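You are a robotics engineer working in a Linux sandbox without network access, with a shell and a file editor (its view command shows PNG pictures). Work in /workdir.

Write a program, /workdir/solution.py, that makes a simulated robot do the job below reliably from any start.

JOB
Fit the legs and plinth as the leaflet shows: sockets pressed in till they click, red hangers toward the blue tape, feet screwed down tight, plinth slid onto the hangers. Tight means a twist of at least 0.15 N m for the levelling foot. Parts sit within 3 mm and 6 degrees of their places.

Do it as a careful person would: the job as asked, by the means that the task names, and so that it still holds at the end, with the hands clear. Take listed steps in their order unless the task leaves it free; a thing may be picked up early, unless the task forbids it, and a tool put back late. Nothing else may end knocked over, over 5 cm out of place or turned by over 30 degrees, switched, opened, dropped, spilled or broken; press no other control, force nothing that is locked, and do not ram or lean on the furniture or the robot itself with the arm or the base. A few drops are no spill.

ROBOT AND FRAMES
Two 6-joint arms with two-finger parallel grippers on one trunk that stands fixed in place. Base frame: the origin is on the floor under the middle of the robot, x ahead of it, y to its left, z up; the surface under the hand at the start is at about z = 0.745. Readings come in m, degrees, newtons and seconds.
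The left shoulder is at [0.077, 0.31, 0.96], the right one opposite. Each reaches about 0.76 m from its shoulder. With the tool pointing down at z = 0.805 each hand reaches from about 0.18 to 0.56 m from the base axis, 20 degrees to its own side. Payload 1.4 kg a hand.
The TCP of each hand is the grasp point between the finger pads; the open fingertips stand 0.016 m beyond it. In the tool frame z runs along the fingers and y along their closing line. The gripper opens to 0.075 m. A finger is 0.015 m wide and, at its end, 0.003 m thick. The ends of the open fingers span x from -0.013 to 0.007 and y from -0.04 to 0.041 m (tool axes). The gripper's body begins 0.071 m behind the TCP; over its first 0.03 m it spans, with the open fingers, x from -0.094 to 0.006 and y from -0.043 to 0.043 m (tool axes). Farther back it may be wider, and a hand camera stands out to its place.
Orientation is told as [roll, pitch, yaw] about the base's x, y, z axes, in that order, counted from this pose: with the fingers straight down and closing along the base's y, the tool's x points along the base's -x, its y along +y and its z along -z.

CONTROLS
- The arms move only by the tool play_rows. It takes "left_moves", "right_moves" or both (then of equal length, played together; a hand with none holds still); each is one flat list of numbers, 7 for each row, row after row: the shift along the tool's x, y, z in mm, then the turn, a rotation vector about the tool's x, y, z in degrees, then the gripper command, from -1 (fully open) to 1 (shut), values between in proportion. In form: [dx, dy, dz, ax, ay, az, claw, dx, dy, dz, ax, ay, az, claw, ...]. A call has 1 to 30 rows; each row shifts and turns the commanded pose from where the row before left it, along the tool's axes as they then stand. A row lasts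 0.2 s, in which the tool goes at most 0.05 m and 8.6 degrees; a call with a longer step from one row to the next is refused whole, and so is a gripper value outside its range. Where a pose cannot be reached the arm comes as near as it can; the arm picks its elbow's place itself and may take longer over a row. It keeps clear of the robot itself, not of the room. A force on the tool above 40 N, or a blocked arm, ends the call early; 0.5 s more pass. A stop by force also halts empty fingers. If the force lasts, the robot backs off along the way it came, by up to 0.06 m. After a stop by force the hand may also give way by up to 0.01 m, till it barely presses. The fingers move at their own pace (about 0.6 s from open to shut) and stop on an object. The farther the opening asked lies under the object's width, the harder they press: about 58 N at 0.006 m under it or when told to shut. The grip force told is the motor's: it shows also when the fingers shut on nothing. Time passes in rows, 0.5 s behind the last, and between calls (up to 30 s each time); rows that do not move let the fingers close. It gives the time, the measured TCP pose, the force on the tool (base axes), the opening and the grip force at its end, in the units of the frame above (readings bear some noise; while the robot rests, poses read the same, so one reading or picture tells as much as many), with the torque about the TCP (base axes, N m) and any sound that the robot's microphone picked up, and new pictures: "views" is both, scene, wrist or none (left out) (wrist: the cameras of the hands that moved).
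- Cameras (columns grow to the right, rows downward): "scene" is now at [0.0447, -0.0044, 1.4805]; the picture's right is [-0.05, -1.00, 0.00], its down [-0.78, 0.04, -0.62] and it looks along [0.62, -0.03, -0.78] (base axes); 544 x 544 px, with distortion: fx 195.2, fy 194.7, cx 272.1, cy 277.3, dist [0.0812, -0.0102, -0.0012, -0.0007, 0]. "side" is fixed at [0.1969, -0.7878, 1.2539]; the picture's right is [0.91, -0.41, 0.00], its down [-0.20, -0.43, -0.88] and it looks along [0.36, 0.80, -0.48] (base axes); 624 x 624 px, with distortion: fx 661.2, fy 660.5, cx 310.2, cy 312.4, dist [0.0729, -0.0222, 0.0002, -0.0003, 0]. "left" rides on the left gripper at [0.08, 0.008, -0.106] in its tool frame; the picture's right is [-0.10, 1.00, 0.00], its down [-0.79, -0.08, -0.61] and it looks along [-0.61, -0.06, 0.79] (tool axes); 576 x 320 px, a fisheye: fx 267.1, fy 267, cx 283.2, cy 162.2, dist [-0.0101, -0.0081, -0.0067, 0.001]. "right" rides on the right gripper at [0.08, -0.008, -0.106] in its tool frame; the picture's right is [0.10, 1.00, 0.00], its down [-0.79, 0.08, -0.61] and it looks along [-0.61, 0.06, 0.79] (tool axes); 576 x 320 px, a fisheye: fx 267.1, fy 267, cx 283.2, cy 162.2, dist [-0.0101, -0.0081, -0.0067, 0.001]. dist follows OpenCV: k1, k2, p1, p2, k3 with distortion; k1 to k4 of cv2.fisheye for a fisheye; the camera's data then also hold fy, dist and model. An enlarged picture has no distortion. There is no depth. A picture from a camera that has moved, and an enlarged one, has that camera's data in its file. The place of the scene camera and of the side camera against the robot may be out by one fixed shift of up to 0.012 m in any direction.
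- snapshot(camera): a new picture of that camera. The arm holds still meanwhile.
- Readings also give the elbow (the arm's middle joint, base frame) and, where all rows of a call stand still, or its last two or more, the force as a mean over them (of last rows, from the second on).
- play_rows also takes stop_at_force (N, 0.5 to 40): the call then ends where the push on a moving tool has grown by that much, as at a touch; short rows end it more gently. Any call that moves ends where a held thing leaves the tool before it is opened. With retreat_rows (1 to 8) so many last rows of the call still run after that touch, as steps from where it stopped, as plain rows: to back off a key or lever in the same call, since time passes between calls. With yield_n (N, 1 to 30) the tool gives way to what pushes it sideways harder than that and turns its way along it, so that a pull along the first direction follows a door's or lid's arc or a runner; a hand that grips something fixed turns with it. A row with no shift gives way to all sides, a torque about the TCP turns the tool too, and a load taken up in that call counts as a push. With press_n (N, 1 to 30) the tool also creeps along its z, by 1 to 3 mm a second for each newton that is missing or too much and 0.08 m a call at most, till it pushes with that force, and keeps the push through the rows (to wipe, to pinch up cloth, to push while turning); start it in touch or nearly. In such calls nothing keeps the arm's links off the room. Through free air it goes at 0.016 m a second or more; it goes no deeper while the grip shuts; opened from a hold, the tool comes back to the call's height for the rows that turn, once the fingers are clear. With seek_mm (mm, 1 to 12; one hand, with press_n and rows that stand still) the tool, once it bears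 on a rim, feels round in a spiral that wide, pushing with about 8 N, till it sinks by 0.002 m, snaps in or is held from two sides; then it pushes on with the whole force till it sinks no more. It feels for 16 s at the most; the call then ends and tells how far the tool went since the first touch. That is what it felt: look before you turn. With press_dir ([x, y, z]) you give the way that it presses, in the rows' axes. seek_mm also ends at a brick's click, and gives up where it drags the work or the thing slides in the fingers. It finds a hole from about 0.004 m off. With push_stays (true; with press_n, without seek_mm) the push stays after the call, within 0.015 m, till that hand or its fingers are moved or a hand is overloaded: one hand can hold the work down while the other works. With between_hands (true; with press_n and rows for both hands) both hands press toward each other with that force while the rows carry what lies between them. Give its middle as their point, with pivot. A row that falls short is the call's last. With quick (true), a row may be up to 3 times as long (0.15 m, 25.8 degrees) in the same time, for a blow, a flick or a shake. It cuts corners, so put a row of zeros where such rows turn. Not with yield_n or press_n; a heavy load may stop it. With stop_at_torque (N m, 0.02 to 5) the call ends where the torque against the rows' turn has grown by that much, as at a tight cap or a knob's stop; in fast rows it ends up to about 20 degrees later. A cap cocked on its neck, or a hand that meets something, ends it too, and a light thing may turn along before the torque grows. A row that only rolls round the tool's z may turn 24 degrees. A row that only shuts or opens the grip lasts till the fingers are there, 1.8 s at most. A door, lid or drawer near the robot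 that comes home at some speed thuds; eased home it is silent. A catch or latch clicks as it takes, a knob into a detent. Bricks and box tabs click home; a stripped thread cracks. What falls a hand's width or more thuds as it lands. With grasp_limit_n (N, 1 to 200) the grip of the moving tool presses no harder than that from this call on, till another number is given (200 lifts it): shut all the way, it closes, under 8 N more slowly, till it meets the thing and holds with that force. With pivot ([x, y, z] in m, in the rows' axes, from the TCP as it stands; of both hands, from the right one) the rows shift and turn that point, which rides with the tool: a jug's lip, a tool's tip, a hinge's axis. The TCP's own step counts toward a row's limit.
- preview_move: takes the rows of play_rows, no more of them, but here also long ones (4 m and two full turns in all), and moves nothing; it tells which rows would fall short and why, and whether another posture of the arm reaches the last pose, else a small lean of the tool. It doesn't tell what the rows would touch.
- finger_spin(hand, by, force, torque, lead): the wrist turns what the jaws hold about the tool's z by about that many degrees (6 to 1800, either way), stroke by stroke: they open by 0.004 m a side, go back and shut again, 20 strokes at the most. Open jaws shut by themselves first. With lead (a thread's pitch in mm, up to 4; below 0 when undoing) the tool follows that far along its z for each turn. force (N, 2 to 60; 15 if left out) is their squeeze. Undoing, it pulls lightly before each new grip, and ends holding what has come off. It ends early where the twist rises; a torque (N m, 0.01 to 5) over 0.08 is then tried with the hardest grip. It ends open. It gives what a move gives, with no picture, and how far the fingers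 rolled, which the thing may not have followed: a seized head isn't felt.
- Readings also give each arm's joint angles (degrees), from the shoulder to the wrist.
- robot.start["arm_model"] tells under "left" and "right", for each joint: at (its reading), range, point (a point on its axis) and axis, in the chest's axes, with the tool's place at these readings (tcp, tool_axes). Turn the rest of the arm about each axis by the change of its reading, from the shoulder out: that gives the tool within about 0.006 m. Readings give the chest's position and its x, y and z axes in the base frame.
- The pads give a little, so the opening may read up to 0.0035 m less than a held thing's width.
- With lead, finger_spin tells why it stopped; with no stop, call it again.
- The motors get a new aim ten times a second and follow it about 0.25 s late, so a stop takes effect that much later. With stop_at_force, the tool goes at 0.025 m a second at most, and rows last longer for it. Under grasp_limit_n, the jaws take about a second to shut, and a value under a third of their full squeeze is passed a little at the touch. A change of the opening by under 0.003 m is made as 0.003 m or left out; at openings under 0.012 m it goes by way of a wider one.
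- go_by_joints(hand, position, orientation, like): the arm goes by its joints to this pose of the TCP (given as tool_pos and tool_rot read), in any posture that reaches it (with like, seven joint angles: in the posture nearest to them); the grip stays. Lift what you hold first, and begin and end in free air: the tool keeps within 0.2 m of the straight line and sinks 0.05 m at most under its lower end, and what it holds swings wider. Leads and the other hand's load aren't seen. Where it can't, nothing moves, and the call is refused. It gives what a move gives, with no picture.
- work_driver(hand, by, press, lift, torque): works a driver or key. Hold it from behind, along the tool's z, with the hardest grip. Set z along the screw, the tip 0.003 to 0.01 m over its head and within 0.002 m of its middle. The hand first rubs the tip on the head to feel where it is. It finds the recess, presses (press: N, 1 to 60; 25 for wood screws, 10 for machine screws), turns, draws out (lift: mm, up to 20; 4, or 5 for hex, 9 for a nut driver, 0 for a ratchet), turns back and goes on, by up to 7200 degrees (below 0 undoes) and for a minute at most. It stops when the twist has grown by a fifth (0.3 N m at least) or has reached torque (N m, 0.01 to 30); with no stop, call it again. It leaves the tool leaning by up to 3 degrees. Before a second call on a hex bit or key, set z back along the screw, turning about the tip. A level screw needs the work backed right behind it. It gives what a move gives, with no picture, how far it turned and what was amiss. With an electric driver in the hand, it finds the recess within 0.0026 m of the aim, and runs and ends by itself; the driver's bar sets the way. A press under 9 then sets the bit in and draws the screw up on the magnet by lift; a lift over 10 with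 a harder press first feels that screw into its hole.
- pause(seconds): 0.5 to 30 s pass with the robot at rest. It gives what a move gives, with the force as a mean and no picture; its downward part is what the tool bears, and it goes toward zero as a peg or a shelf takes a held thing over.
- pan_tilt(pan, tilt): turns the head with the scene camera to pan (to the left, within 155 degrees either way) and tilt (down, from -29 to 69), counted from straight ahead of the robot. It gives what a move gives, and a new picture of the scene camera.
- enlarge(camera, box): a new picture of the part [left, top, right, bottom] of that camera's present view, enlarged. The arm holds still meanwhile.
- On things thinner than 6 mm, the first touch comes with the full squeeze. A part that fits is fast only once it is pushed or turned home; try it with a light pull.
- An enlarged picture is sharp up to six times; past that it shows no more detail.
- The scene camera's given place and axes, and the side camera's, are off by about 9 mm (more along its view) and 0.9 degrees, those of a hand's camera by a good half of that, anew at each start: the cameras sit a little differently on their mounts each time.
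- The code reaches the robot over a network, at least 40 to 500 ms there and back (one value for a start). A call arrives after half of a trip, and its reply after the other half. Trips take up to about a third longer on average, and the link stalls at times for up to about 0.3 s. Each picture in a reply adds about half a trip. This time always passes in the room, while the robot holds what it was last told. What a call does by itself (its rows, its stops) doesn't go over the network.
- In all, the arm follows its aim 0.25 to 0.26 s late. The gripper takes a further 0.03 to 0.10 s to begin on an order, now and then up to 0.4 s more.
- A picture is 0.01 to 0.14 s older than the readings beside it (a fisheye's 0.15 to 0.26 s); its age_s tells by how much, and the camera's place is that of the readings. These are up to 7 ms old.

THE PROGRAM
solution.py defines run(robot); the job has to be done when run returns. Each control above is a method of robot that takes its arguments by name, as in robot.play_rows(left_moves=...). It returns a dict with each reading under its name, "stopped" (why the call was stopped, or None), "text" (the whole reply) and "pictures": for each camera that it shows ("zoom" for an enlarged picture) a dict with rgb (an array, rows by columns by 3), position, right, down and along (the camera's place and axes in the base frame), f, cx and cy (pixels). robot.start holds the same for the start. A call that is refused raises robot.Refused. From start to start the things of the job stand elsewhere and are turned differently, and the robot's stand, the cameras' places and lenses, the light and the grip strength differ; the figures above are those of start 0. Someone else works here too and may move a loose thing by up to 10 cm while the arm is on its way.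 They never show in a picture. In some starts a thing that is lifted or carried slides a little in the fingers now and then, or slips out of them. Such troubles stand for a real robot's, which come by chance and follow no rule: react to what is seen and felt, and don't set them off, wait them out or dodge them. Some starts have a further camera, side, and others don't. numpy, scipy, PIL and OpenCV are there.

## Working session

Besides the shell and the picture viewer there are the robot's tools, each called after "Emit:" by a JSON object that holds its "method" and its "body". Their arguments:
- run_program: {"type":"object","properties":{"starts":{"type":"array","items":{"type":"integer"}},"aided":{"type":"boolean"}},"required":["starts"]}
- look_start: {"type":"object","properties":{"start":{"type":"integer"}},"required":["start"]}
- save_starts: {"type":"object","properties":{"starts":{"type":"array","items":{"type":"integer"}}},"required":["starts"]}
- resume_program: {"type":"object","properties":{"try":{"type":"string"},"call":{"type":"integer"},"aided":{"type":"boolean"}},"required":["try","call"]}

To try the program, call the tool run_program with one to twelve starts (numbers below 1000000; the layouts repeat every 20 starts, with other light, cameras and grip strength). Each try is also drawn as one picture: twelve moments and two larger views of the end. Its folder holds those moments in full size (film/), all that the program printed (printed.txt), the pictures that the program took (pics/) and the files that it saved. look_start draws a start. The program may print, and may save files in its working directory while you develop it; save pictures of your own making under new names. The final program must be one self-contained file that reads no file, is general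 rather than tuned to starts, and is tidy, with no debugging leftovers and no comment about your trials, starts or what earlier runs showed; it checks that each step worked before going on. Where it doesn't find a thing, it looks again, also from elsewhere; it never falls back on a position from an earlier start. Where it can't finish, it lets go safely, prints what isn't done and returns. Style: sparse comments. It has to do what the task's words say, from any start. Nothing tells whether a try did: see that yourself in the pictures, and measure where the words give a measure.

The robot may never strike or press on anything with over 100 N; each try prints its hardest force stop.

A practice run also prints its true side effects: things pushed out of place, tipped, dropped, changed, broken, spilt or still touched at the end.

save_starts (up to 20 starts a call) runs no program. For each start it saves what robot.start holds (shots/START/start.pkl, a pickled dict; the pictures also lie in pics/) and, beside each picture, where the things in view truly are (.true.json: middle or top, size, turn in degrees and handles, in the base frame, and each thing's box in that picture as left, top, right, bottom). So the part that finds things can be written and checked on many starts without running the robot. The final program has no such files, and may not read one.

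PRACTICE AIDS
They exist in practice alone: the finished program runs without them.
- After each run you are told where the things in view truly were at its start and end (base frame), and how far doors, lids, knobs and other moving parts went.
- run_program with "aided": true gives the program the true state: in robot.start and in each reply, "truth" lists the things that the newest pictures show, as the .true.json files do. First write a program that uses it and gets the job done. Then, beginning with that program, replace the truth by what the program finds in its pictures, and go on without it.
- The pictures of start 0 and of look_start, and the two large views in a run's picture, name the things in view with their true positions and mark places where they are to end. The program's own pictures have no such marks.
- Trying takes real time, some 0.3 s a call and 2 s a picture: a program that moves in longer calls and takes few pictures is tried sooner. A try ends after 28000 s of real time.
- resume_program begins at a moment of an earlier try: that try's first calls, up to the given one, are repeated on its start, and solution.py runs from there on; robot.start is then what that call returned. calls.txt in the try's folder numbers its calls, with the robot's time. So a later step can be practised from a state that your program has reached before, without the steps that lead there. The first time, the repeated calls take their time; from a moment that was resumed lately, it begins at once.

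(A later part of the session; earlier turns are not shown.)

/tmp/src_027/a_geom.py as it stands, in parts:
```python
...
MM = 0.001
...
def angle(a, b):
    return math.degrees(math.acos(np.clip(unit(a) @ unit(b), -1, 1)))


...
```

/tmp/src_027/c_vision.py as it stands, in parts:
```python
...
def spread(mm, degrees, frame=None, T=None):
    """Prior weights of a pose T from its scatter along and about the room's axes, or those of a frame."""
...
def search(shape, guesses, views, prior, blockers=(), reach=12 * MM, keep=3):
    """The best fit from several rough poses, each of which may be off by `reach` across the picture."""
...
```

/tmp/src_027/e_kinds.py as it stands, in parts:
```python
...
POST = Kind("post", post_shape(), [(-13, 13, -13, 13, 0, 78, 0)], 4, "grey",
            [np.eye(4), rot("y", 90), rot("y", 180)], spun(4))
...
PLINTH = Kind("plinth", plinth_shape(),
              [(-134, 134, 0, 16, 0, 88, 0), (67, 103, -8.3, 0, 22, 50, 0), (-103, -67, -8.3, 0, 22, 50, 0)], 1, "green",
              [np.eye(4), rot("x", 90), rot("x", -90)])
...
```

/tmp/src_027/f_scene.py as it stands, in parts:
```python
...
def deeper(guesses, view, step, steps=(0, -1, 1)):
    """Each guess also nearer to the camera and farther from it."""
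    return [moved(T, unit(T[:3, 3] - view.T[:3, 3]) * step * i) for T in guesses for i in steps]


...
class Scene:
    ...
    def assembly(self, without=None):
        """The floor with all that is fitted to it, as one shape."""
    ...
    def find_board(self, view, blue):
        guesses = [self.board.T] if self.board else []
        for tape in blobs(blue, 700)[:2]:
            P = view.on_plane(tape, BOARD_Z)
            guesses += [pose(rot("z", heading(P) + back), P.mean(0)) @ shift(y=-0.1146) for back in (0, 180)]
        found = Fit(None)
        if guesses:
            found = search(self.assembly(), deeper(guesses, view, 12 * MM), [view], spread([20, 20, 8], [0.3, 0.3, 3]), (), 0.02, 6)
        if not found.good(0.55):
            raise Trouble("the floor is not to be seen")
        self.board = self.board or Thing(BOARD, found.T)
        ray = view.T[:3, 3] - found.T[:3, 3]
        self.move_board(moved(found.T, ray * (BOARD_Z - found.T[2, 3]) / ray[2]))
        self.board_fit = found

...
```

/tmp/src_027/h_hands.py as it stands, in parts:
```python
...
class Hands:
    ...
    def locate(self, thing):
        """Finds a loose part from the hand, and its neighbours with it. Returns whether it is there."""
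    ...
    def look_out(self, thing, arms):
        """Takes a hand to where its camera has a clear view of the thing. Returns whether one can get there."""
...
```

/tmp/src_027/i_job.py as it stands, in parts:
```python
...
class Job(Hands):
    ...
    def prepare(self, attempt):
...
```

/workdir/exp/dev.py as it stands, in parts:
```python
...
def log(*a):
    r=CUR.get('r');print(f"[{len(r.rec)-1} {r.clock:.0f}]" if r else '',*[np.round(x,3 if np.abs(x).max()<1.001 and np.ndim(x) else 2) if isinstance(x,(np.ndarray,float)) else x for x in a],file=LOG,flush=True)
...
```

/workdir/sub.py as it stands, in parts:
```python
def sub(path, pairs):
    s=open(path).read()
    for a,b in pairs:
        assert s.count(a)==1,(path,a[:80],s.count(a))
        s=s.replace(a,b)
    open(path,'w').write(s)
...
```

View /tmp/a.png

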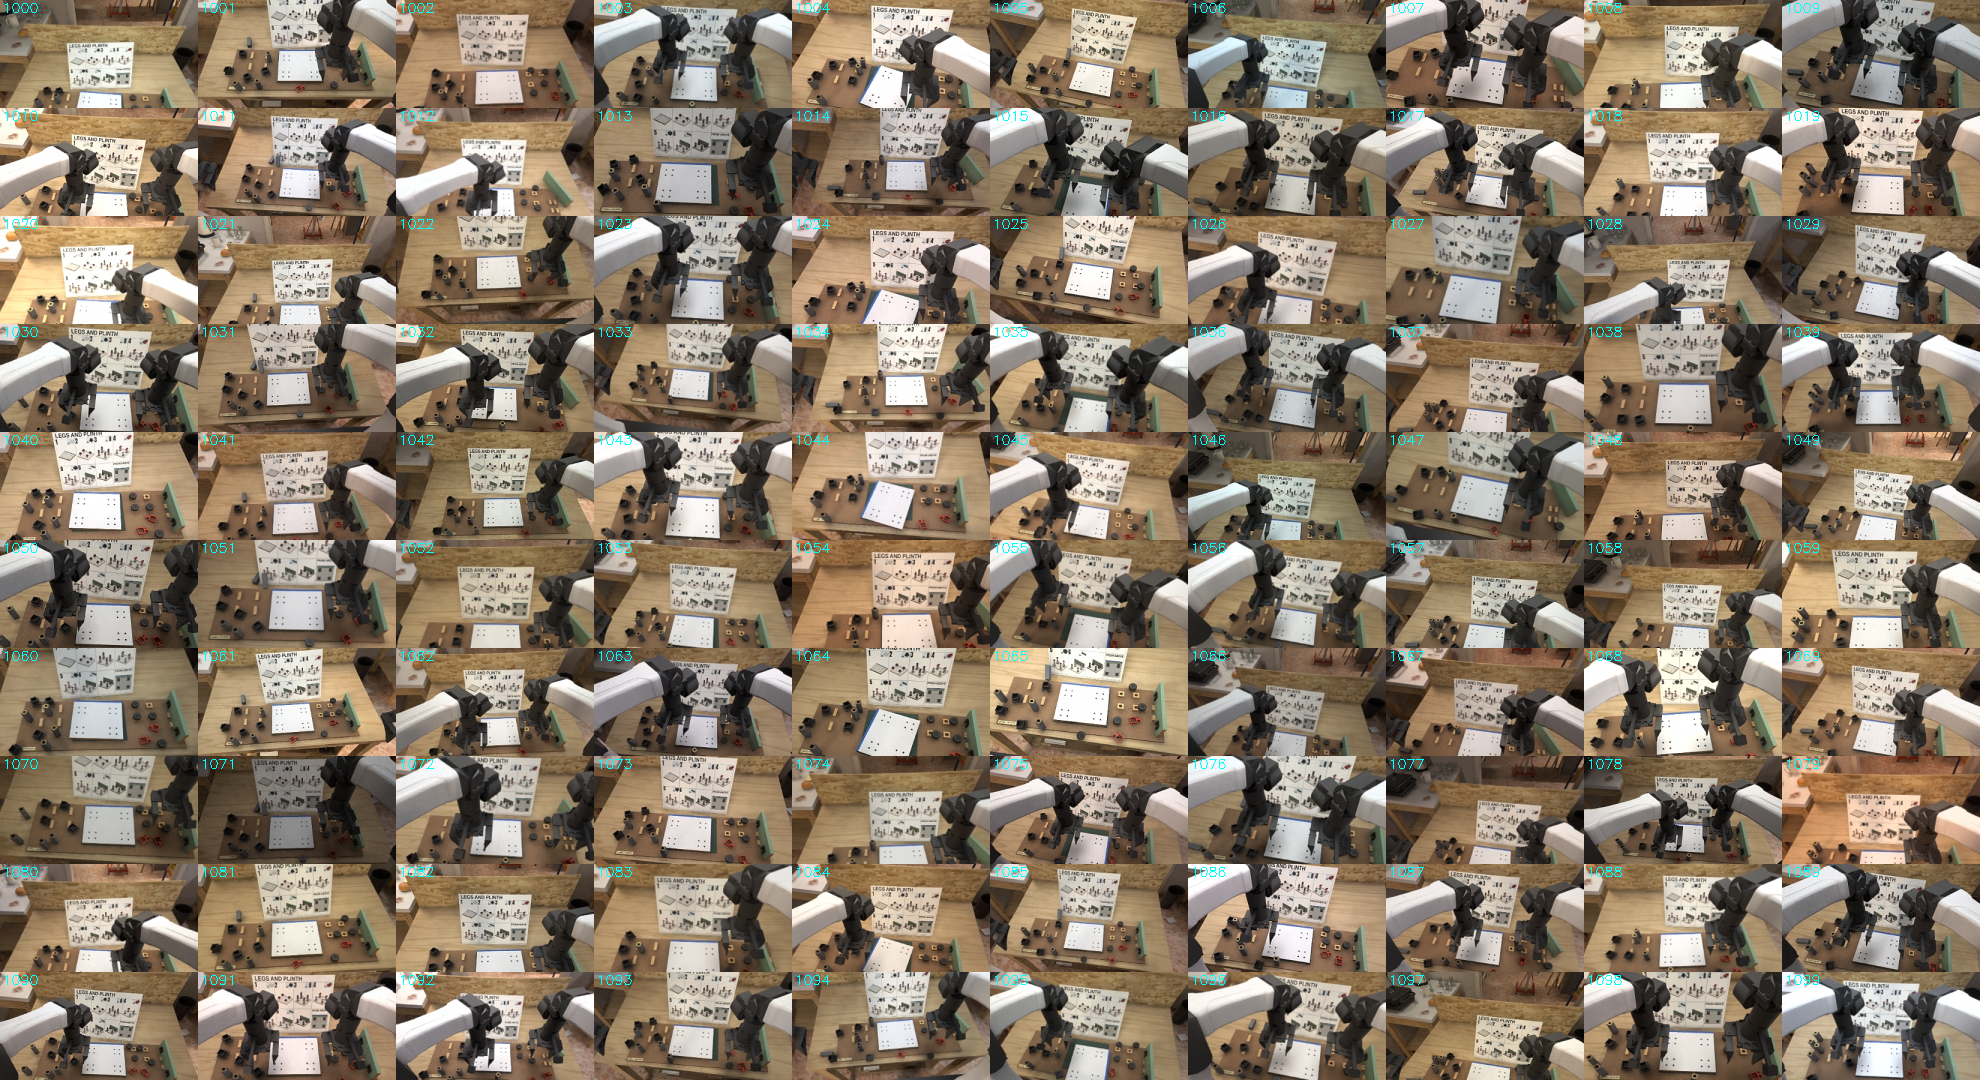

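```bash
cd /workdir && python3 - <<'E'
from sub import *
sub('src/f_scene.py',[("""            found = search(self.assembly(), deeper(guesses, view, 12 * MM), [view], spread([20, 20, 8], [0.3, 0.3, 3]), (), 0.02, 6)
""","""            guesses = deeper(guesses, view, 12 * MM, range(-1, 2) if self.tray else range(-8, 9))
            found = search(self.assembly(), guesses, [view], spread([20, 20, 8], [0.3, 0.3, 3]), (), 0.02, 6)
""")])
E
cat > exp/e16.py <<'E'


LIMIT=400
def _work16(job):
    s=job.scene
    try: job.prepare(0)
    except Trouble as e: log('TROUBLE',e);return
    for t in [t for t in s.loose if t.kind in (POST,PLINTH)]:
        try:
            if job.look_out(t,job.arms): T=t.T;job.locate(t);log('LOC',t.kind.name,angle(T[:3,2],t.T[:3,2]),angle(T[:3,0],t.T[:3,0]))
        except Trouble as e: log('TROUBLE',e);return
    for p in s.places: p.done=True
Job.work=_work16
E
./build.sh exp/dev.py exp/e16.py
```

```text
(no output)
```

Emit:
{"method": "run_program", "body": {"starts": [1010,1012,1020,1065,1068,1024,1079,1054,1071,1006,1063,1074], "aided": true}}

```text
start 1010: the program ran to its end; ended at 118 s after 70 calls; force stops 0; side effects: none; picture: runs/033_start1010/film.png
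truly, at the start (base frame, m): upturned unit floor middle [0.458, -0.012, 0.765], turned -89.0 degrees; square leg post middle [0.484, 0.444, 0.784], turned 122.0 degrees; square leg post middle [0.328, 0.44, 0.784], turned -74.0 degrees; square leg post middle [0.308, 0.3, 0.793], turned -4.0 degrees; square leg post middle [0.339, 0.259, 0.793], turned -78.0 degrees; plinth hanger middle [0.378, -0.195, 0.762], turned -142.0 degrees; plinth hanger middle [0.371, -0.268, 0.762], turned 111.0 degrees; short plinth middle [0.45, -0.393, 0.798], turned -179.0 degrees; knock in leg socket middle [0.573, 0.355, 0.772], turned -105.0 degrees; knock in leg socket middle [0.565, 0.245, 0.772], turned -13.0 degrees; knock in leg socket middle [0.458, 0.332, 0.772], turned 68.0 degrees; knock in leg socket middle [0.419, 0.178, 0.773], turned 57.0 degrees; levelling foot middle [0.562, -0.182, 0.769], turned -172.0 degrees; levelling foot middle [0.55, -0.253, 0.768], turned 45.0 degrees; levelling foot middle [0.467, -0.212, 0.769], turned -89.0 degrees; levelling foot middle [0.443, -0.313, 0.769], turned -86.0 degrees
truly, at the end (base frame, m): upturned unit floor middle [0.458, -0.012, 0.765], turned -89.0 degrees; square leg post middle [0.484, 0.444, 0.784], turned 122.0 degrees; square leg post middle [0.328, 0.44, 0.784], turned -74.0 degrees; square leg post middle [0.308, 0.3, 0.793], turned -4.0 degrees; square leg post middle [0.339, 0.259, 0.793], turned -78.0 degrees; plinth hanger middle [0.378, -0.195, 0.762], turned -142.0 degrees; plinth hanger middle [0.371, -0.268, 0.762], turned 111.0 degrees; short plinth middle [0.45, -0.393, 0.798], turned -179.0 degrees; knock in leg socket middle [0.573, 0.355, 0.772], turned -105.0 degrees; knock in leg socket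 middle [0.565, 0.245, 0.772], turned -13.0 degrees; knock in leg socket middle [0.458, 0.332, 0.772], turned 68.0 degrees; knock in leg socket middle [0.419, 0.178, 0.773], turned 57.0 degrees; levelling foot middle [0.562, -0.182, 0.769], turned -172.0 degrees; levelling foot middle [0.55, -0.253, 0.768], turned 45.0 degrees; levelling foot middle [0.467, -0.212, 0.769], turned -89.0 degrees; levelling foot middle [0.443, -0.313, 0.769], turned -86.0 degrees

start 1012: the program ran to its end; ended at 104 s after 62 calls; force stops 0; side effects: none; picture: runs/033_start1012/film.png
truly, at the start (base frame, m): upturned unit floor middle [0.475, 0.012, 0.765], turned -91.0 degrees; square leg post middle [0.286, 0.25, 0.784], turned -92.0 degrees; square leg post middle [0.339, 0.321, 0.793], turned -165.0 degrees; square leg post middle [0.306, -0.033, 0.793], turned -43.0 degrees; square leg post middle [0.333, 0.207, 0.793], turned 89.0 degrees; plinth hanger middle [0.297, -0.25, 0.761], turned 66.0 degrees; plinth hanger middle [0.34, -0.354, 0.762], turned -152.0 degrees; short plinth middle [0.58, -0.412, 0.798], turned 19.0 degrees; knock in leg socket middle [0.321, 0.435, 0.768], turned -144.0 degrees; knock in leg socket middle [0.558, 0.226, 0.773], turned -91.0 degrees; knock in leg socket middle [0.436, 0.342, 0.773], turned -154.0 degrees; knock in leg socket middle [0.468, 0.227, 0.773], turned -91.0 degrees; levelling foot middle [0.558, -0.19, 0.769], turned -91.0 degrees; levelling foot middle [0.6, -0.281, 0.768], turned -136.0 degrees; levelling foot middle [0.478, -0.189, 0.769], turned -91.0 degrees; levelling foot middle [0.44, -0.269, 0.769], turned 81.0 degrees
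truly, at the end (base frame, m): upturned unit floor middle [0.475, 0.012, 0.765], turned -91.0 degrees; square leg post middle [0.286, 0.25, 0.784], turned -92.0 degrees; square leg post middle [0.339, 0.321, 0.793], turned -165.0 degrees; square leg post middle [0.306, -0.033, 0.793], turned -43.0 degrees; square leg post middle [0.333, 0.207, 0.793], turned 89.0 degrees; plinth hanger middle [0.297, -0.25, 0.761], turned 66.0 degrees; plinth hanger middle [0.34, -0.354, 0.762], turned -152.0 degrees; short plinth middle [0.58, -0.412, 0.798], turned 19.0 degrees; knock in leg socket middle [0.321, 0.435, 0.768], turned -144.0 degrees; knock in leg socket middle [0.558, 0.226, 0.773], turned -91.0 degrees; knock in leg socket middle [0.436, 0.342, 0.773], turned -154.0 degrees; knock in leg socket middle [0.468, 0.227, 0.773], turned -91.0 degrees; levelling foot middle [0.558, -0.19, 0.769], turned -91.0 degrees; levelling foot middle [0.6, -0.281, 0.768], turned -136.0 degrees; levelling foot middle [0.478, -0.189, 0.769], turned -91.0 degrees; levelling foot middle [0.44, -0.269, 0.769], turned 81.0 degrees

start 1020: the program ran to its end; ended at 146 s after 57 calls; force stops 0; side effects: none; picture: runs/033_start1020/film.png
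truly, at the start (base frame, m): upturned unit floor middle [0.517, -0.01, 0.765], turned -94.0 degrees; square leg post middle [0.562, 0.248, 0.793], turned -9.0 degrees; square leg post middle [0.431, 0.195, 0.793], turned 44.0 degrees; square leg post middle [0.526, 0.348, 0.793], turned 71.0 degrees; square leg post middle [0.356, 0.234, 0.793], turned -1.0 degrees; plinth hanger middle [0.383, -0.244, 0.762], turned -170.0 degrees; plinth hanger middle [0.453, -0.301, 0.762], turned -27.0 degrees; short plinth middle [0.497, -0.404, 0.798], turned 179.0 degrees; knock in leg socket middle [0.352, 0.385, 0.768], turned 53.0 degrees; knock in leg socket middle [0.645, 0.336, 0.772], turned -64.0 degrees; knock in leg socket middle [0.428, 0.286, 0.772], turned -30.0 degrees; knock in leg socket middle [0.642, 0.256, 0.772], turned -154.0 degrees; levelling foot middle [0.599, -0.224, 0.769], turned -91.0 degrees; levelling foot middle [0.357, -0.317, 0.768], turned 0.0 degrees; levelling foot middle [0.519, -0.223, 0.769], turned -91.0 degrees; levelling foot middle [0.518, -0.303, 0.769], turned -91.0 degrees
truly, at the end (base frame, m): upturned unit floor middle [0.517, -0.01, 0.765], turned -94.0 degrees; square leg post middle [0.562, 0.248, 0.793], turned -9.0 degrees; square leg post middle [0.431, 0.195, 0.793], turned 44.0 degrees; square leg post middle [0.526, 0.348, 0.793], turned 71.0 degrees; square leg post middle [0.356, 0.234, 0.793], turned -1.0 degrees; plinth hanger middle [0.383, -0.244, 0.762], turned -170.0 degrees; plinth hanger middle [0.453, -0.301, 0.762], turned -27.0 degrees; short plinth middle [0.497, -0.404, 0.798], turned 179.0 degrees; knock in leg socket middle [0.352, 0.385, 0.768], turned 53.0 degrees; knock in leg socket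 middle [0.645, 0.336, 0.772], turned -64.0 degrees; knock in leg socket middle [0.428, 0.286, 0.772], turned -30.0 degrees; knock in leg socket middle [0.642, 0.256, 0.772], turned -154.0 degrees; levelling foot middle [0.599, -0.224, 0.769], turned -91.0 degrees; levelling foot middle [0.357, -0.317, 0.768], turned 0.0 degrees; levelling foot middle [0.519, -0.223, 0.769], turned -91.0 degrees; levelling foot middle [0.518, -0.303, 0.769], turned -91.0 degrees

start 1065: the program ran to its end; ended at 113 s after 68 calls; force stops 0; side effects: none; picture: runs/033_start1065/film.png
truly, at the start (base frame, m): upturned unit floor middle [0.513, 0.101, 0.765], turned -89.0 degrees; square leg post middle [0.47, 0.519, 0.793], turned -93.0 degrees; square leg post middle [0.34, 0.279, 0.793], turned 156.0 degrees; square leg post middle [0.442, 0.339, 0.793], turned -90.0 degrees; square leg post middle [0.682, 0.331, 0.777], turned -177.0 degrees; plinth hanger middle [0.345, -0.1, 0.762], turned -43.0 degrees; plinth hanger middle [0.451, -0.176, 0.762], turned -160.0 degrees; short plinth middle [0.507, -0.28, 0.798], turned -179.0 degrees; knock in leg socket middle [0.339, 0.382, 0.768], turned 92.0 degrees; knock in leg socket middle [0.587, 0.318, 0.773], turned -89.0 degrees; knock in leg socket middle [0.488, 0.453, 0.772], turned -166.0 degrees; knock in leg socket middle [0.401, 0.504, 0.772], turned -92.0 degrees; levelling foot middle [0.428, -0.087, 0.768], turned 159.0 degrees; levelling foot middle [0.652, -0.155, 0.768], turned 131.0 degrees; levelling foot middle [0.328, 0.085, 0.759], turned -47.0 degrees; levelling foot middle [0.525, -0.207, 0.769], turned -19.0 degrees
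truly, at the end (base frame, m): upturned unit floor middle [0.513, 0.101, 0.765], turned -89.0 degrees; square leg post middle [0.47, 0.519, 0.793], turned -93.0 degrees; square leg post middle [0.34, 0.279, 0.793], turned 156.0 degrees; square leg post middle [0.442, 0.339, 0.793], turned -90.0 degrees; square leg post middle [0.682, 0.331, 0.777], turned -177.0 degrees; plinth hanger middle [0.345, -0.1, 0.762], turned -43.0 degrees; plinth hanger middle [0.451, -0.176, 0.762], turned -160.0 degrees; short plinth middle [0.507, -0.28, 0.798], turned -179.0 degrees; knock in leg socket middle [0.339, 0.382, 0.768], turned 92.0 degrees; knock in leg socket middle [0.587, 0.318, 0.773], turned -89.0 degrees; knock in leg socket middle [0.488, 0.453, 0.772], turned -166.0 degrees; knock in leg socket middle [0.401, 0.504, 0.772], turned -92.0 degrees; levelling foot middle [0.428, -0.087, 0.768], turned 159.0 degrees; levelling foot middle [0.652, -0.155, 0.768], turned 131.0 degrees; levelling foot middle [0.328, 0.085, 0.759], turned -47.0 degrees; levelling foot middle [0.525, -0.207, 0.769], turned -19.0 degrees

start 1068: the program ran to its end; ended at 125 s after 60 calls; force stops 0; side effects: none; picture: runs/033_start1068/film.png
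truly, at the start (base frame, m): upturned unit floor middle [0.458, -0.034, 0.765], turned -89.0 degrees; square leg post middle [0.399, 0.173, 0.793], turned -80.0 degrees; square leg post middle [0.295, 0.03, 0.793], turned -25.0 degrees; square leg post middle [0.565, 0.246, 0.793], turned -55.0 degrees; square leg post middle [0.521, 0.248, 0.793], turned -86.0 degrees; plinth hanger middle [0.297, -0.35, 0.762], turned -58.0 degrees; plinth hanger middle [0.385, -0.296, 0.762], turned 8.0 degrees; short plinth middle [0.449, -0.415, 0.798], turned -179.0 degrees; knock in leg socket middle [0.427, 0.39, 0.768], turned -33.0 degrees; knock in leg socket middle [0.417, 0.282, 0.773], turned -25.0 degrees; knock in leg socket middle [0.279, 0.311, 0.768], turned 84.0 degrees; knock in leg socket middle [0.538, 0.383, 0.768], turned -100.0 degrees; levelling foot middle [0.499, -0.226, 0.769], turned 12.0 degrees; levelling foot middle [0.585, -0.317, 0.768], turned -152.0 degrees; levelling foot middle [0.293, -0.238, 0.768], turned 57.0 degrees; levelling foot middle [0.459, -0.29, 0.769], turned -9.0 degrees
truly, at the end (base frame, m): upturned unit floor middle [0.458, -0.034, 0.765], turned -89.0 degrees; square leg post middle [0.399, 0.173, 0.793], turned -80.0 degrees; square leg post middle [0.295, 0.03, 0.793], turned -25.0 degrees; square leg post middle [0.565, 0.246, 0.793], turned -55.0 degrees; square leg post middle [0.521, 0.248, 0.793], turned -86.0 degrees; plinth hanger middle [0.297, -0.35, 0.762], turned -58.0 degrees; plinth hanger middle [0.385, -0.296, 0.762], turned 8.0 degrees; short plinth middle [0.449, -0.415, 0.798], turned -179.0 degrees; knock in leg socket middle [0.427, 0.39, 0.768], turned -33.0 degrees; knock in leg socket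 middle [0.417, 0.282, 0.773], turned -25.0 degrees; knock in leg socket middle [0.279, 0.311, 0.768], turned 84.0 degrees; knock in leg socket middle [0.538, 0.383, 0.768], turned -100.0 degrees; levelling foot middle [0.499, -0.226, 0.769], turned 12.0 degrees; levelling foot middle [0.585, -0.317, 0.768], turned -152.0 degrees; levelling foot middle [0.293, -0.238, 0.768], turned 57.0 degrees; levelling foot middle [0.459, -0.29, 0.769], turned -9.0 degrees

start 1024: the program ran to its end; ended at 158 s after 68 calls; force stops 0; side effects: none; picture: runs/033_start1024/film.png
truly, at the start (base frame, m): upturned unit floor middle [0.433, 0.06, 0.765], turned -13.0 degrees; square leg post middle [0.52, 0.25, 0.793], turned -122.0 degrees; square leg post middle [0.39, 0.463, 0.793], turned 22.0 degrees; square leg post middle [0.303, 0.383, 0.793], turned 21.0 degrees; square leg post middle [0.574, 0.24, 0.793], turned 12.0 degrees; plinth hanger middle [0.318, -0.133, 0.762], turned -77.0 degrees; plinth hanger middle [0.363, -0.255, 0.762], turned -28.0 degrees; short plinth middle [0.45, -0.321, 0.798], turned -180.0 degrees; knock in leg socket middle [0.588, 0.313, 0.772], turned 38.0 degrees; knock in leg socket middle [0.46, 0.483, 0.768], turned -98.0 degrees; knock in leg socket middle [0.545, 0.418, 0.772], turned 21.0 degrees; knock in leg socket middle [0.455, 0.275, 0.773], turned -90.0 degrees; levelling foot middle [0.55, -0.14, 0.769], turned -90.0 degrees; levelling foot middle [0.552, -0.256, 0.769], turned 145.0 degrees; levelling foot middle [0.46, -0.164, 0.769], turned -48.0 degrees; levelling foot middle [0.448, -0.267, 0.768], turned -173.0 degrees
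truly, at the end (base frame, m): upturned unit floor middle [0.433, 0.06, 0.765], turned -13.0 degrees; square leg post middle [0.52, 0.25, 0.793], turned -122.0 degrees; square leg post middle [0.39, 0.463, 0.793], turned 22.0 degrees; square leg post middle [0.303, 0.383, 0.793], turned 21.0 degrees; square leg post middle [0.574, 0.24, 0.793], turned 12.0 degrees; plinth hanger middle [0.318, -0.133, 0.762], turned -77.0 degrees; plinth hanger middle [0.363, -0.255, 0.762], turned -28.0 degrees; short plinth middle [0.45, -0.321, 0.798], turned -180.0 degrees; knock in leg socket middle [0.588, 0.313, 0.772], turned 38.0 degrees; knock in leg socket middle [0.46, 0.483, 0.768], turned -98.0 degrees; knock in leg socket middle [0.545, 0.418, 0.772], turned 21.0 degrees; knock in leg socket middle [0.455, 0.275, 0.773], turned -90.0 degrees; levelling foot middle [0.55, -0.14, 0.769], turned -90.0 degrees; levelling foot middle [0.552, -0.256, 0.769], turned 145.0 degrees; levelling foot middle [0.46, -0.164, 0.769], turned -48.0 degrees; levelling foot middle [0.448, -0.267, 0.768], turned -173.0 degrees

start 1079: the program ran to its end; ended at 145 s after 59 calls; force stops 0; side effects: none; picture: runs/033_start1079/film.png
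truly, at the start (base frame, m): upturned unit floor middle [0.407, 0.015, 0.765], turned -90.0 degrees; square leg post middle [0.464, 0.425, 0.793], turned 164.0 degrees; square leg post middle [0.525, 0.413, 0.793], turned 169.0 degrees; square leg post middle [0.379, 0.402, 0.793], turned -96.0 degrees; square leg post middle [0.437, 0.382, 0.793], turned -171.0 degrees; plinth hanger middle [0.318, -0.164, 0.762], turned -131.0 degrees; plinth hanger middle [0.327, -0.251, 0.762], turned 94.0 degrees; short plinth middle [0.395, -0.366, 0.798], turned -180.0 degrees; knock in leg socket middle [0.547, 0.278, 0.768], turned 119.0 degrees; knock in leg socket middle [0.47, 0.196, 0.772], turned -19.0 degrees; knock in leg socket middle [0.253, 0.383, 0.772], turned -51.0 degrees; knock in leg socket middle [0.365, 0.195, 0.772], turned 112.0 degrees; levelling foot middle [0.479, -0.144, 0.768], turned 156.0 degrees; levelling foot middle [0.533, -0.264, 0.768], turned -99.0 degrees; levelling foot middle [0.414, -0.185, 0.769], turned -90.0 degrees; levelling foot middle [0.42, -0.296, 0.769], turned 36.0 degrees
truly, at the end (base frame, m): upturned unit floor middle [0.407, 0.015, 0.765], turned -90.0 degrees; square leg post middle [0.464, 0.425, 0.793], turned 164.0 degrees; square leg post middle [0.525, 0.413, 0.793], turned 169.0 degrees; square leg post middle [0.379, 0.402, 0.793], turned -96.0 degrees; square leg post middle [0.437, 0.382, 0.793], turned -171.0 degrees; plinth hanger middle [0.318, -0.164, 0.762], turned -131.0 degrees; plinth hanger middle [0.327, -0.251, 0.762], turned 94.0 degrees; short plinth middle [0.395, -0.366, 0.798], turned -180.0 degrees; knock in leg socket middle [0.547, 0.278, 0.768], turned 119.0 degrees; knock in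 leg socket middle [0.47, 0.196, 0.772], turned -19.0 degrees; knock in leg socket middle [0.253, 0.383, 0.772], turned -51.0 degrees; knock in leg socket middle [0.365, 0.195, 0.772], turned 112.0 degrees; levelling foot middle [0.479, -0.144, 0.768], turned 156.0 degrees; levelling foot middle [0.533, -0.264, 0.768], turned -99.0 degrees; levelling foot middle [0.414, -0.185, 0.769], turned -90.0 degrees; levelling foot middle [0.42, -0.296, 0.769], turned 36.0 degrees

start 1054: the program ran to its end; ended at 132 s after 62 calls; force stops 0; side effects: none; picture: runs/033_start1054/film.png
truly, at the start (base frame, m): upturned unit floor middle [0.515, -0.095, 0.765], turned -89.0 degrees; square leg post middle [0.493, 0.176, 0.793], turned 114.0 degrees; square leg post middle [0.415, 0.157, 0.793], turned 6.0 degrees; square leg post middle [0.401, 0.381, 0.758], turned -179.0 degrees; square leg post middle [0.621, 0.078, 0.793], turned -122.0 degrees; plinth hanger middle [0.348, -0.108, 0.762], turned 166.0 degrees; plinth hanger middle [0.43, -0.392, 0.762], turned -52.0 degrees; short plinth middle [0.584, -0.507, 0.798], turned 19.0 degrees; knock in leg socket middle [0.557, 0.31, 0.772], turned 110.0 degrees; knock in leg socket middle [0.346, 0.102, 0.768], turned -179.0 degrees; knock in leg socket middle [0.599, 0.18, 0.772], turned -114.0 degrees; knock in leg socket middle [0.361, 0.339, 0.768], turned -84.0 degrees; levelling foot middle [0.329, -0.301, 0.759], turned -89.0 degrees; levelling foot middle [0.634, -0.405, 0.769], turned 179.0 degrees; levelling foot middle [0.522, -0.295, 0.769], turned -89.0 degrees; levelling foot middle [0.499, -0.356, 0.769], turned 5.0 degrees
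truly, at the end (base frame, m): upturned unit floor middle [0.515, -0.095, 0.765], turned -89.0 degrees; square leg post middle [0.493, 0.176, 0.793], turned 114.0 degrees; square leg post middle [0.415, 0.157, 0.793], turned 6.0 degrees; square leg post middle [0.401, 0.381, 0.758], turned -179.0 degrees; square leg post middle [0.621, 0.078, 0.793], turned -122.0 degrees; plinth hanger middle [0.348, -0.108, 0.762], turned 166.0 degrees; plinth hanger middle [0.43, -0.392, 0.762], turned -52.0 degrees; short plinth middle [0.584, -0.507, 0.798], turned 19.0 degrees; knock in leg socket middle [0.557, 0.31, 0.772], turned 110.0 degrees; knock in leg socket middle [0.346, 0.102, 0.768], turned -179.0 degrees; knock in leg socket middle [0.599, 0.18, 0.772], turned -114.0 degrees; knock in leg socket middle [0.361, 0.339, 0.768], turned -84.0 degrees; levelling foot middle [0.329, -0.301, 0.759], turned -89.0 degrees; levelling foot middle [0.634, -0.405, 0.769], turned 179.0 degrees; levelling foot middle [0.522, -0.295, 0.769], turned -89.0 degrees; levelling foot middle [0.499, -0.356, 0.769], turned 5.0 degrees

start 1071: the program ran to its end; ended at 126 s after 60 calls; force stops 0; side effects: none; picture: runs/033_start1071/film.png
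truly, at the start (base frame, m): upturned unit floor middle [0.465, 0.01, 0.765], turned -90.0 degrees; square leg post middle [0.312, 0.278, 0.793], turned -5.0 degrees; square leg post middle [0.673, 0.238, 0.76], turned -112.0 degrees; square leg post middle [0.637, 0.188, 0.783], turned 90.0 degrees; square leg post middle [0.349, 0.34, 0.793], turned 103.0 degrees; plinth hanger middle [0.3, -0.233, 0.762], turned 129.0 degrees; plinth hanger middle [0.402, -0.308, 0.762], turned -153.0 degrees; short plinth middle [0.45, -0.371, 0.798], turned 180.0 degrees; knock in leg socket middle [0.573, 0.394, 0.772], turned 37.0 degrees; knock in leg socket middle [0.427, 0.297, 0.773], turned -112.0 degrees; knock in leg socket middle [0.358, 0.197, 0.772], turned -47.0 degrees; knock in leg socket middle [0.472, 0.396, 0.772], turned -109.0 degrees; levelling foot middle [0.283, -0.054, 0.759], turned 10.0 degrees; levelling foot middle [0.584, -0.288, 0.769], turned 111.0 degrees; levelling foot middle [0.432, -0.207, 0.768], turned 82.0 degrees; levelling foot middle [0.47, -0.27, 0.769], turned -90.0 degrees
truly, at the end (base frame, m): upturned unit floor middle [0.465, 0.01, 0.765], turned -90.0 degrees; square leg post middle [0.312, 0.278, 0.793], turned -5.0 degrees; square leg post middle [0.673, 0.238, 0.76], turned -112.0 degrees; square leg post middle [0.637, 0.188, 0.783], turned 90.0 degrees; square leg post middle [0.349, 0.34, 0.793], turned 103.0 degrees; plinth hanger middle [0.3, -0.233, 0.762], turned 129.0 degrees; plinth hanger middle [0.402, -0.308, 0.762], turned -153.0 degrees; short plinth middle [0.45, -0.371, 0.798], turned 180.0 degrees; knock in leg socket middle [0.573, 0.394, 0.772], turned 37.0 degrees; knock in leg socket middle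 [0.427, 0.297, 0.773], turned -112.0 degrees; knock in leg socket middle [0.358, 0.197, 0.772], turned -47.0 degrees; knock in leg socket middle [0.472, 0.396, 0.772], turned -109.0 degrees; levelling foot middle [0.283, -0.054, 0.759], turned 10.0 degrees; levelling foot middle [0.584, -0.288, 0.769], turned 111.0 degrees; levelling foot middle [0.432, -0.207, 0.768], turned 82.0 degrees; levelling foot middle [0.47, -0.27, 0.769], turned -90.0 degrees

start 1006: the program ran to its end; ended at 168 s after 74 calls; force stops 0; side effects: none; picture: runs/033_start1006/film.png
truly, at the start (base frame, m): upturned unit floor middle [0.456, 0.079, 0.765], turned -91.0 degrees; square leg post middle [0.519, 0.409, 0.793], turned -2.0 degrees; square leg post middle [0.307, 0.121, 0.793], turned -178.0 degrees; square leg post middle [0.389, 0.351, 0.793], turned -37.0 degrees; square leg post middle [0.341, 0.316, 0.793], turned 16.0 degrees; plinth hanger middle [0.407, -0.14, 0.762], turned -150.0 degrees; plinth hanger middle [0.377, -0.21, 0.762], turned -94.0 degrees; short plinth middle [0.435, -0.302, 0.798], turned 179.0 degrees; knock in leg socket middle [0.459, 0.467, 0.772], turned 39.0 degrees; knock in leg socket middle [0.283, 0.218, 0.768], turned 81.0 degrees; knock in leg socket middle [0.295, 0.449, 0.772], turned -61.0 degrees; knock in leg socket middle [0.552, 0.464, 0.772], turned -100.0 degrees; levelling foot middle [0.571, -0.136, 0.769], turned 34.0 degrees; levelling foot middle [0.537, -0.203, 0.769], turned -91.0 degrees; levelling foot middle [0.484, -0.138, 0.769], turned -80.0 degrees; levelling foot middle [0.475, -0.249, 0.768], turned -105.0 degrees
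truly, at the end (base frame, m): upturned unit floor middle [0.456, 0.079, 0.765], turned -91.0 degrees; square leg post middle [0.519, 0.409, 0.793], turned -2.0 degrees; square leg post middle [0.307, 0.121, 0.793], turned -178.0 degrees; square leg post middle [0.389, 0.351, 0.793], turned -37.0 degrees; square leg post middle [0.341, 0.316, 0.793], turned 16.0 degrees; plinth hanger middle [0.407, -0.14, 0.762], turned -150.0 degrees; plinth hanger middle [0.377, -0.21, 0.762], turned -94.0 degrees; short plinth middle [0.435, -0.302, 0.798], turned 179.0 degrees; knock in leg socket middle [0.459, 0.467, 0.772], turned 39.0 degrees; knock in leg socket middle [0.283, 0.218, 0.768], turned 81.0 degrees; knock in leg socket middle [0.295, 0.449, 0.772], turned -61.0 degrees; knock in leg socket middle [0.552, 0.464, 0.772], turned -100.0 degrees; levelling foot middle [0.571, -0.136, 0.769], turned 34.0 degrees; levelling foot middle [0.537, -0.203, 0.769], turned -91.0 degrees; levelling foot middle [0.484, -0.138, 0.769], turned -80.0 degrees; levelling foot middle [0.475, -0.249, 0.768], turned -105.0 degrees

start 1063: the program ran to its end; ended at 129 s after 67 calls; force stops 0; side effects: none; picture: runs/033_start1063/film.png
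truly, at the start (base frame, m): upturned unit floor middle [0.408, 0.012, 0.765], turned -90.0 degrees; square leg post middle [0.45, 0.293, 0.793], turned 175.0 degrees; square leg post middle [0.272, 0.409, 0.793], turned -164.0 degrees; square leg post middle [0.264, 0.225, 0.793], turned -134.0 degrees; square leg post middle [0.243, 0.017, 0.793], turned 135.0 degrees; plinth hanger middle [0.236, -0.301, 0.761], turned -116.0 degrees; plinth hanger middle [0.345, -0.258, 0.762], turned 157.0 degrees; short plinth middle [0.431, -0.337, 0.798], turned 6.0 degrees; knock in leg socket middle [0.552, 0.386, 0.768], turned 136.0 degrees; knock in leg socket middle [0.366, 0.349, 0.772], turned 25.0 degrees; knock in leg socket middle [0.454, 0.392, 0.772], turned -93.0 degrees; knock in leg socket middle [0.281, 0.333, 0.772], turned 164.0 degrees; levelling foot middle [0.543, -0.162, 0.768], turned -170.0 degrees; levelling foot middle [0.496, -0.267, 0.769], turned -90.0 degrees; levelling foot middle [0.348, -0.168, 0.768], turned 14.0 degrees; levelling foot middle [0.416, -0.268, 0.769], turned -90.0 degrees
truly, at the end (base frame, m): upturned unit floor middle [0.408, 0.012, 0.765], turned -90.0 degrees; square leg post middle [0.45, 0.293, 0.793], turned 175.0 degrees; square leg post middle [0.272, 0.409, 0.793], turned -164.0 degrees; square leg post middle [0.264, 0.225, 0.793], turned -134.0 degrees; square leg post middle [0.243, 0.017, 0.793], turned 135.0 degrees; plinth hanger middle [0.236, -0.301, 0.761], turned -116.0 degrees; plinth hanger middle [0.345, -0.258, 0.762], turned 157.0 degrees; short plinth middle [0.431, -0.337, 0.798], turned 6.0 degrees; knock in leg socket middle [0.552, 0.386, 0.768], turned 136.0 degrees; knock in leg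 socket middle [0.366, 0.349, 0.772], turned 25.0 degrees; knock in leg socket middle [0.454, 0.392, 0.772], turned -93.0 degrees; knock in leg socket middle [0.281, 0.333, 0.772], turned 164.0 degrees; levelling foot middle [0.543, -0.162, 0.768], turned -170.0 degrees; levelling foot middle [0.496, -0.267, 0.769], turned -90.0 degrees; levelling foot middle [0.348, -0.168, 0.768], turned 14.0 degrees; levelling foot middle [0.416, -0.268, 0.769], turned -90.0 degrees

start 1074: the program ran to its end; ended at 141 s after 68 calls; force stops 0; side effects: none; picture: runs/033_start1074/film.png
truly, at the start (base frame, m): upturned unit floor middle [0.515, -0.095, 0.765], turned -89.0 degrees; square leg post middle [0.493, 0.176, 0.793], turned 114.0 degrees; square leg post middle [0.415, 0.157, 0.793], turned 6.0 degrees; square leg post middle [0.401, 0.381, 0.758], turned -179.0 degrees; square leg post middle [0.621, 0.078, 0.793], turned -122.0 degrees; plinth hanger middle [0.348, -0.108, 0.762], turned 166.0 degrees; plinth hanger middle [0.43, -0.392, 0.762], turned -52.0 degrees; short plinth middle [0.584, -0.507, 0.798], turned 19.0 degrees; knock in leg socket middle [0.557, 0.31, 0.772], turned 110.0 degrees; knock in leg socket middle [0.346, 0.102, 0.768], turned -179.0 degrees; knock in leg socket middle [0.599, 0.18, 0.772], turned -114.0 degrees; knock in leg socket middle [0.361, 0.339, 0.768], turned -84.0 degrees; levelling foot middle [0.329, -0.301, 0.759], turned -89.0 degrees; levelling foot middle [0.634, -0.405, 0.769], turned 179.0 degrees; levelling foot middle [0.522, -0.295, 0.769], turned -89.0 degrees; levelling foot middle [0.499, -0.356, 0.769], turned 5.0 degrees
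truly, at the end (base frame, m): upturned unit floor middle [0.515, -0.095, 0.765], turned -89.0 degrees; square leg post middle [0.493, 0.176, 0.793], turned 114.0 degrees; square leg post middle [0.415, 0.157, 0.793], turned 6.0 degrees; square leg post middle [0.401, 0.381, 0.758], turned -179.0 degrees; square leg post middle [0.621, 0.078, 0.793], turned -122.0 degrees; plinth hanger middle [0.348, -0.108, 0.762], turned 166.0 degrees; plinth hanger middle [0.43, -0.392, 0.762], turned -52.0 degrees; short plinth middle [0.584, -0.507, 0.798], turned 19.0 degrees; knock in leg socket middle [0.557, 0.31, 0.772], turned 110.0 degrees; knock in leg socket middle [0.346, 0.102, 0.768], turned -179.0 degrees; knock in leg socket middle [0.599, 0.18, 0.772], turned -114.0 degrees; knock in leg socket middle [0.361, 0.339, 0.768], turned -84.0 degrees; levelling foot middle [0.329, -0.301, 0.759], turned -89.0 degrees; levelling foot middle [0.634, -0.405, 0.769], turned 179.0 degrees; levelling foot middle [0.522, -0.295, 0.769], turned -89.0 degrees; levelling foot middle [0.499, -0.356, 0.769], turned 5.0 degrees
```

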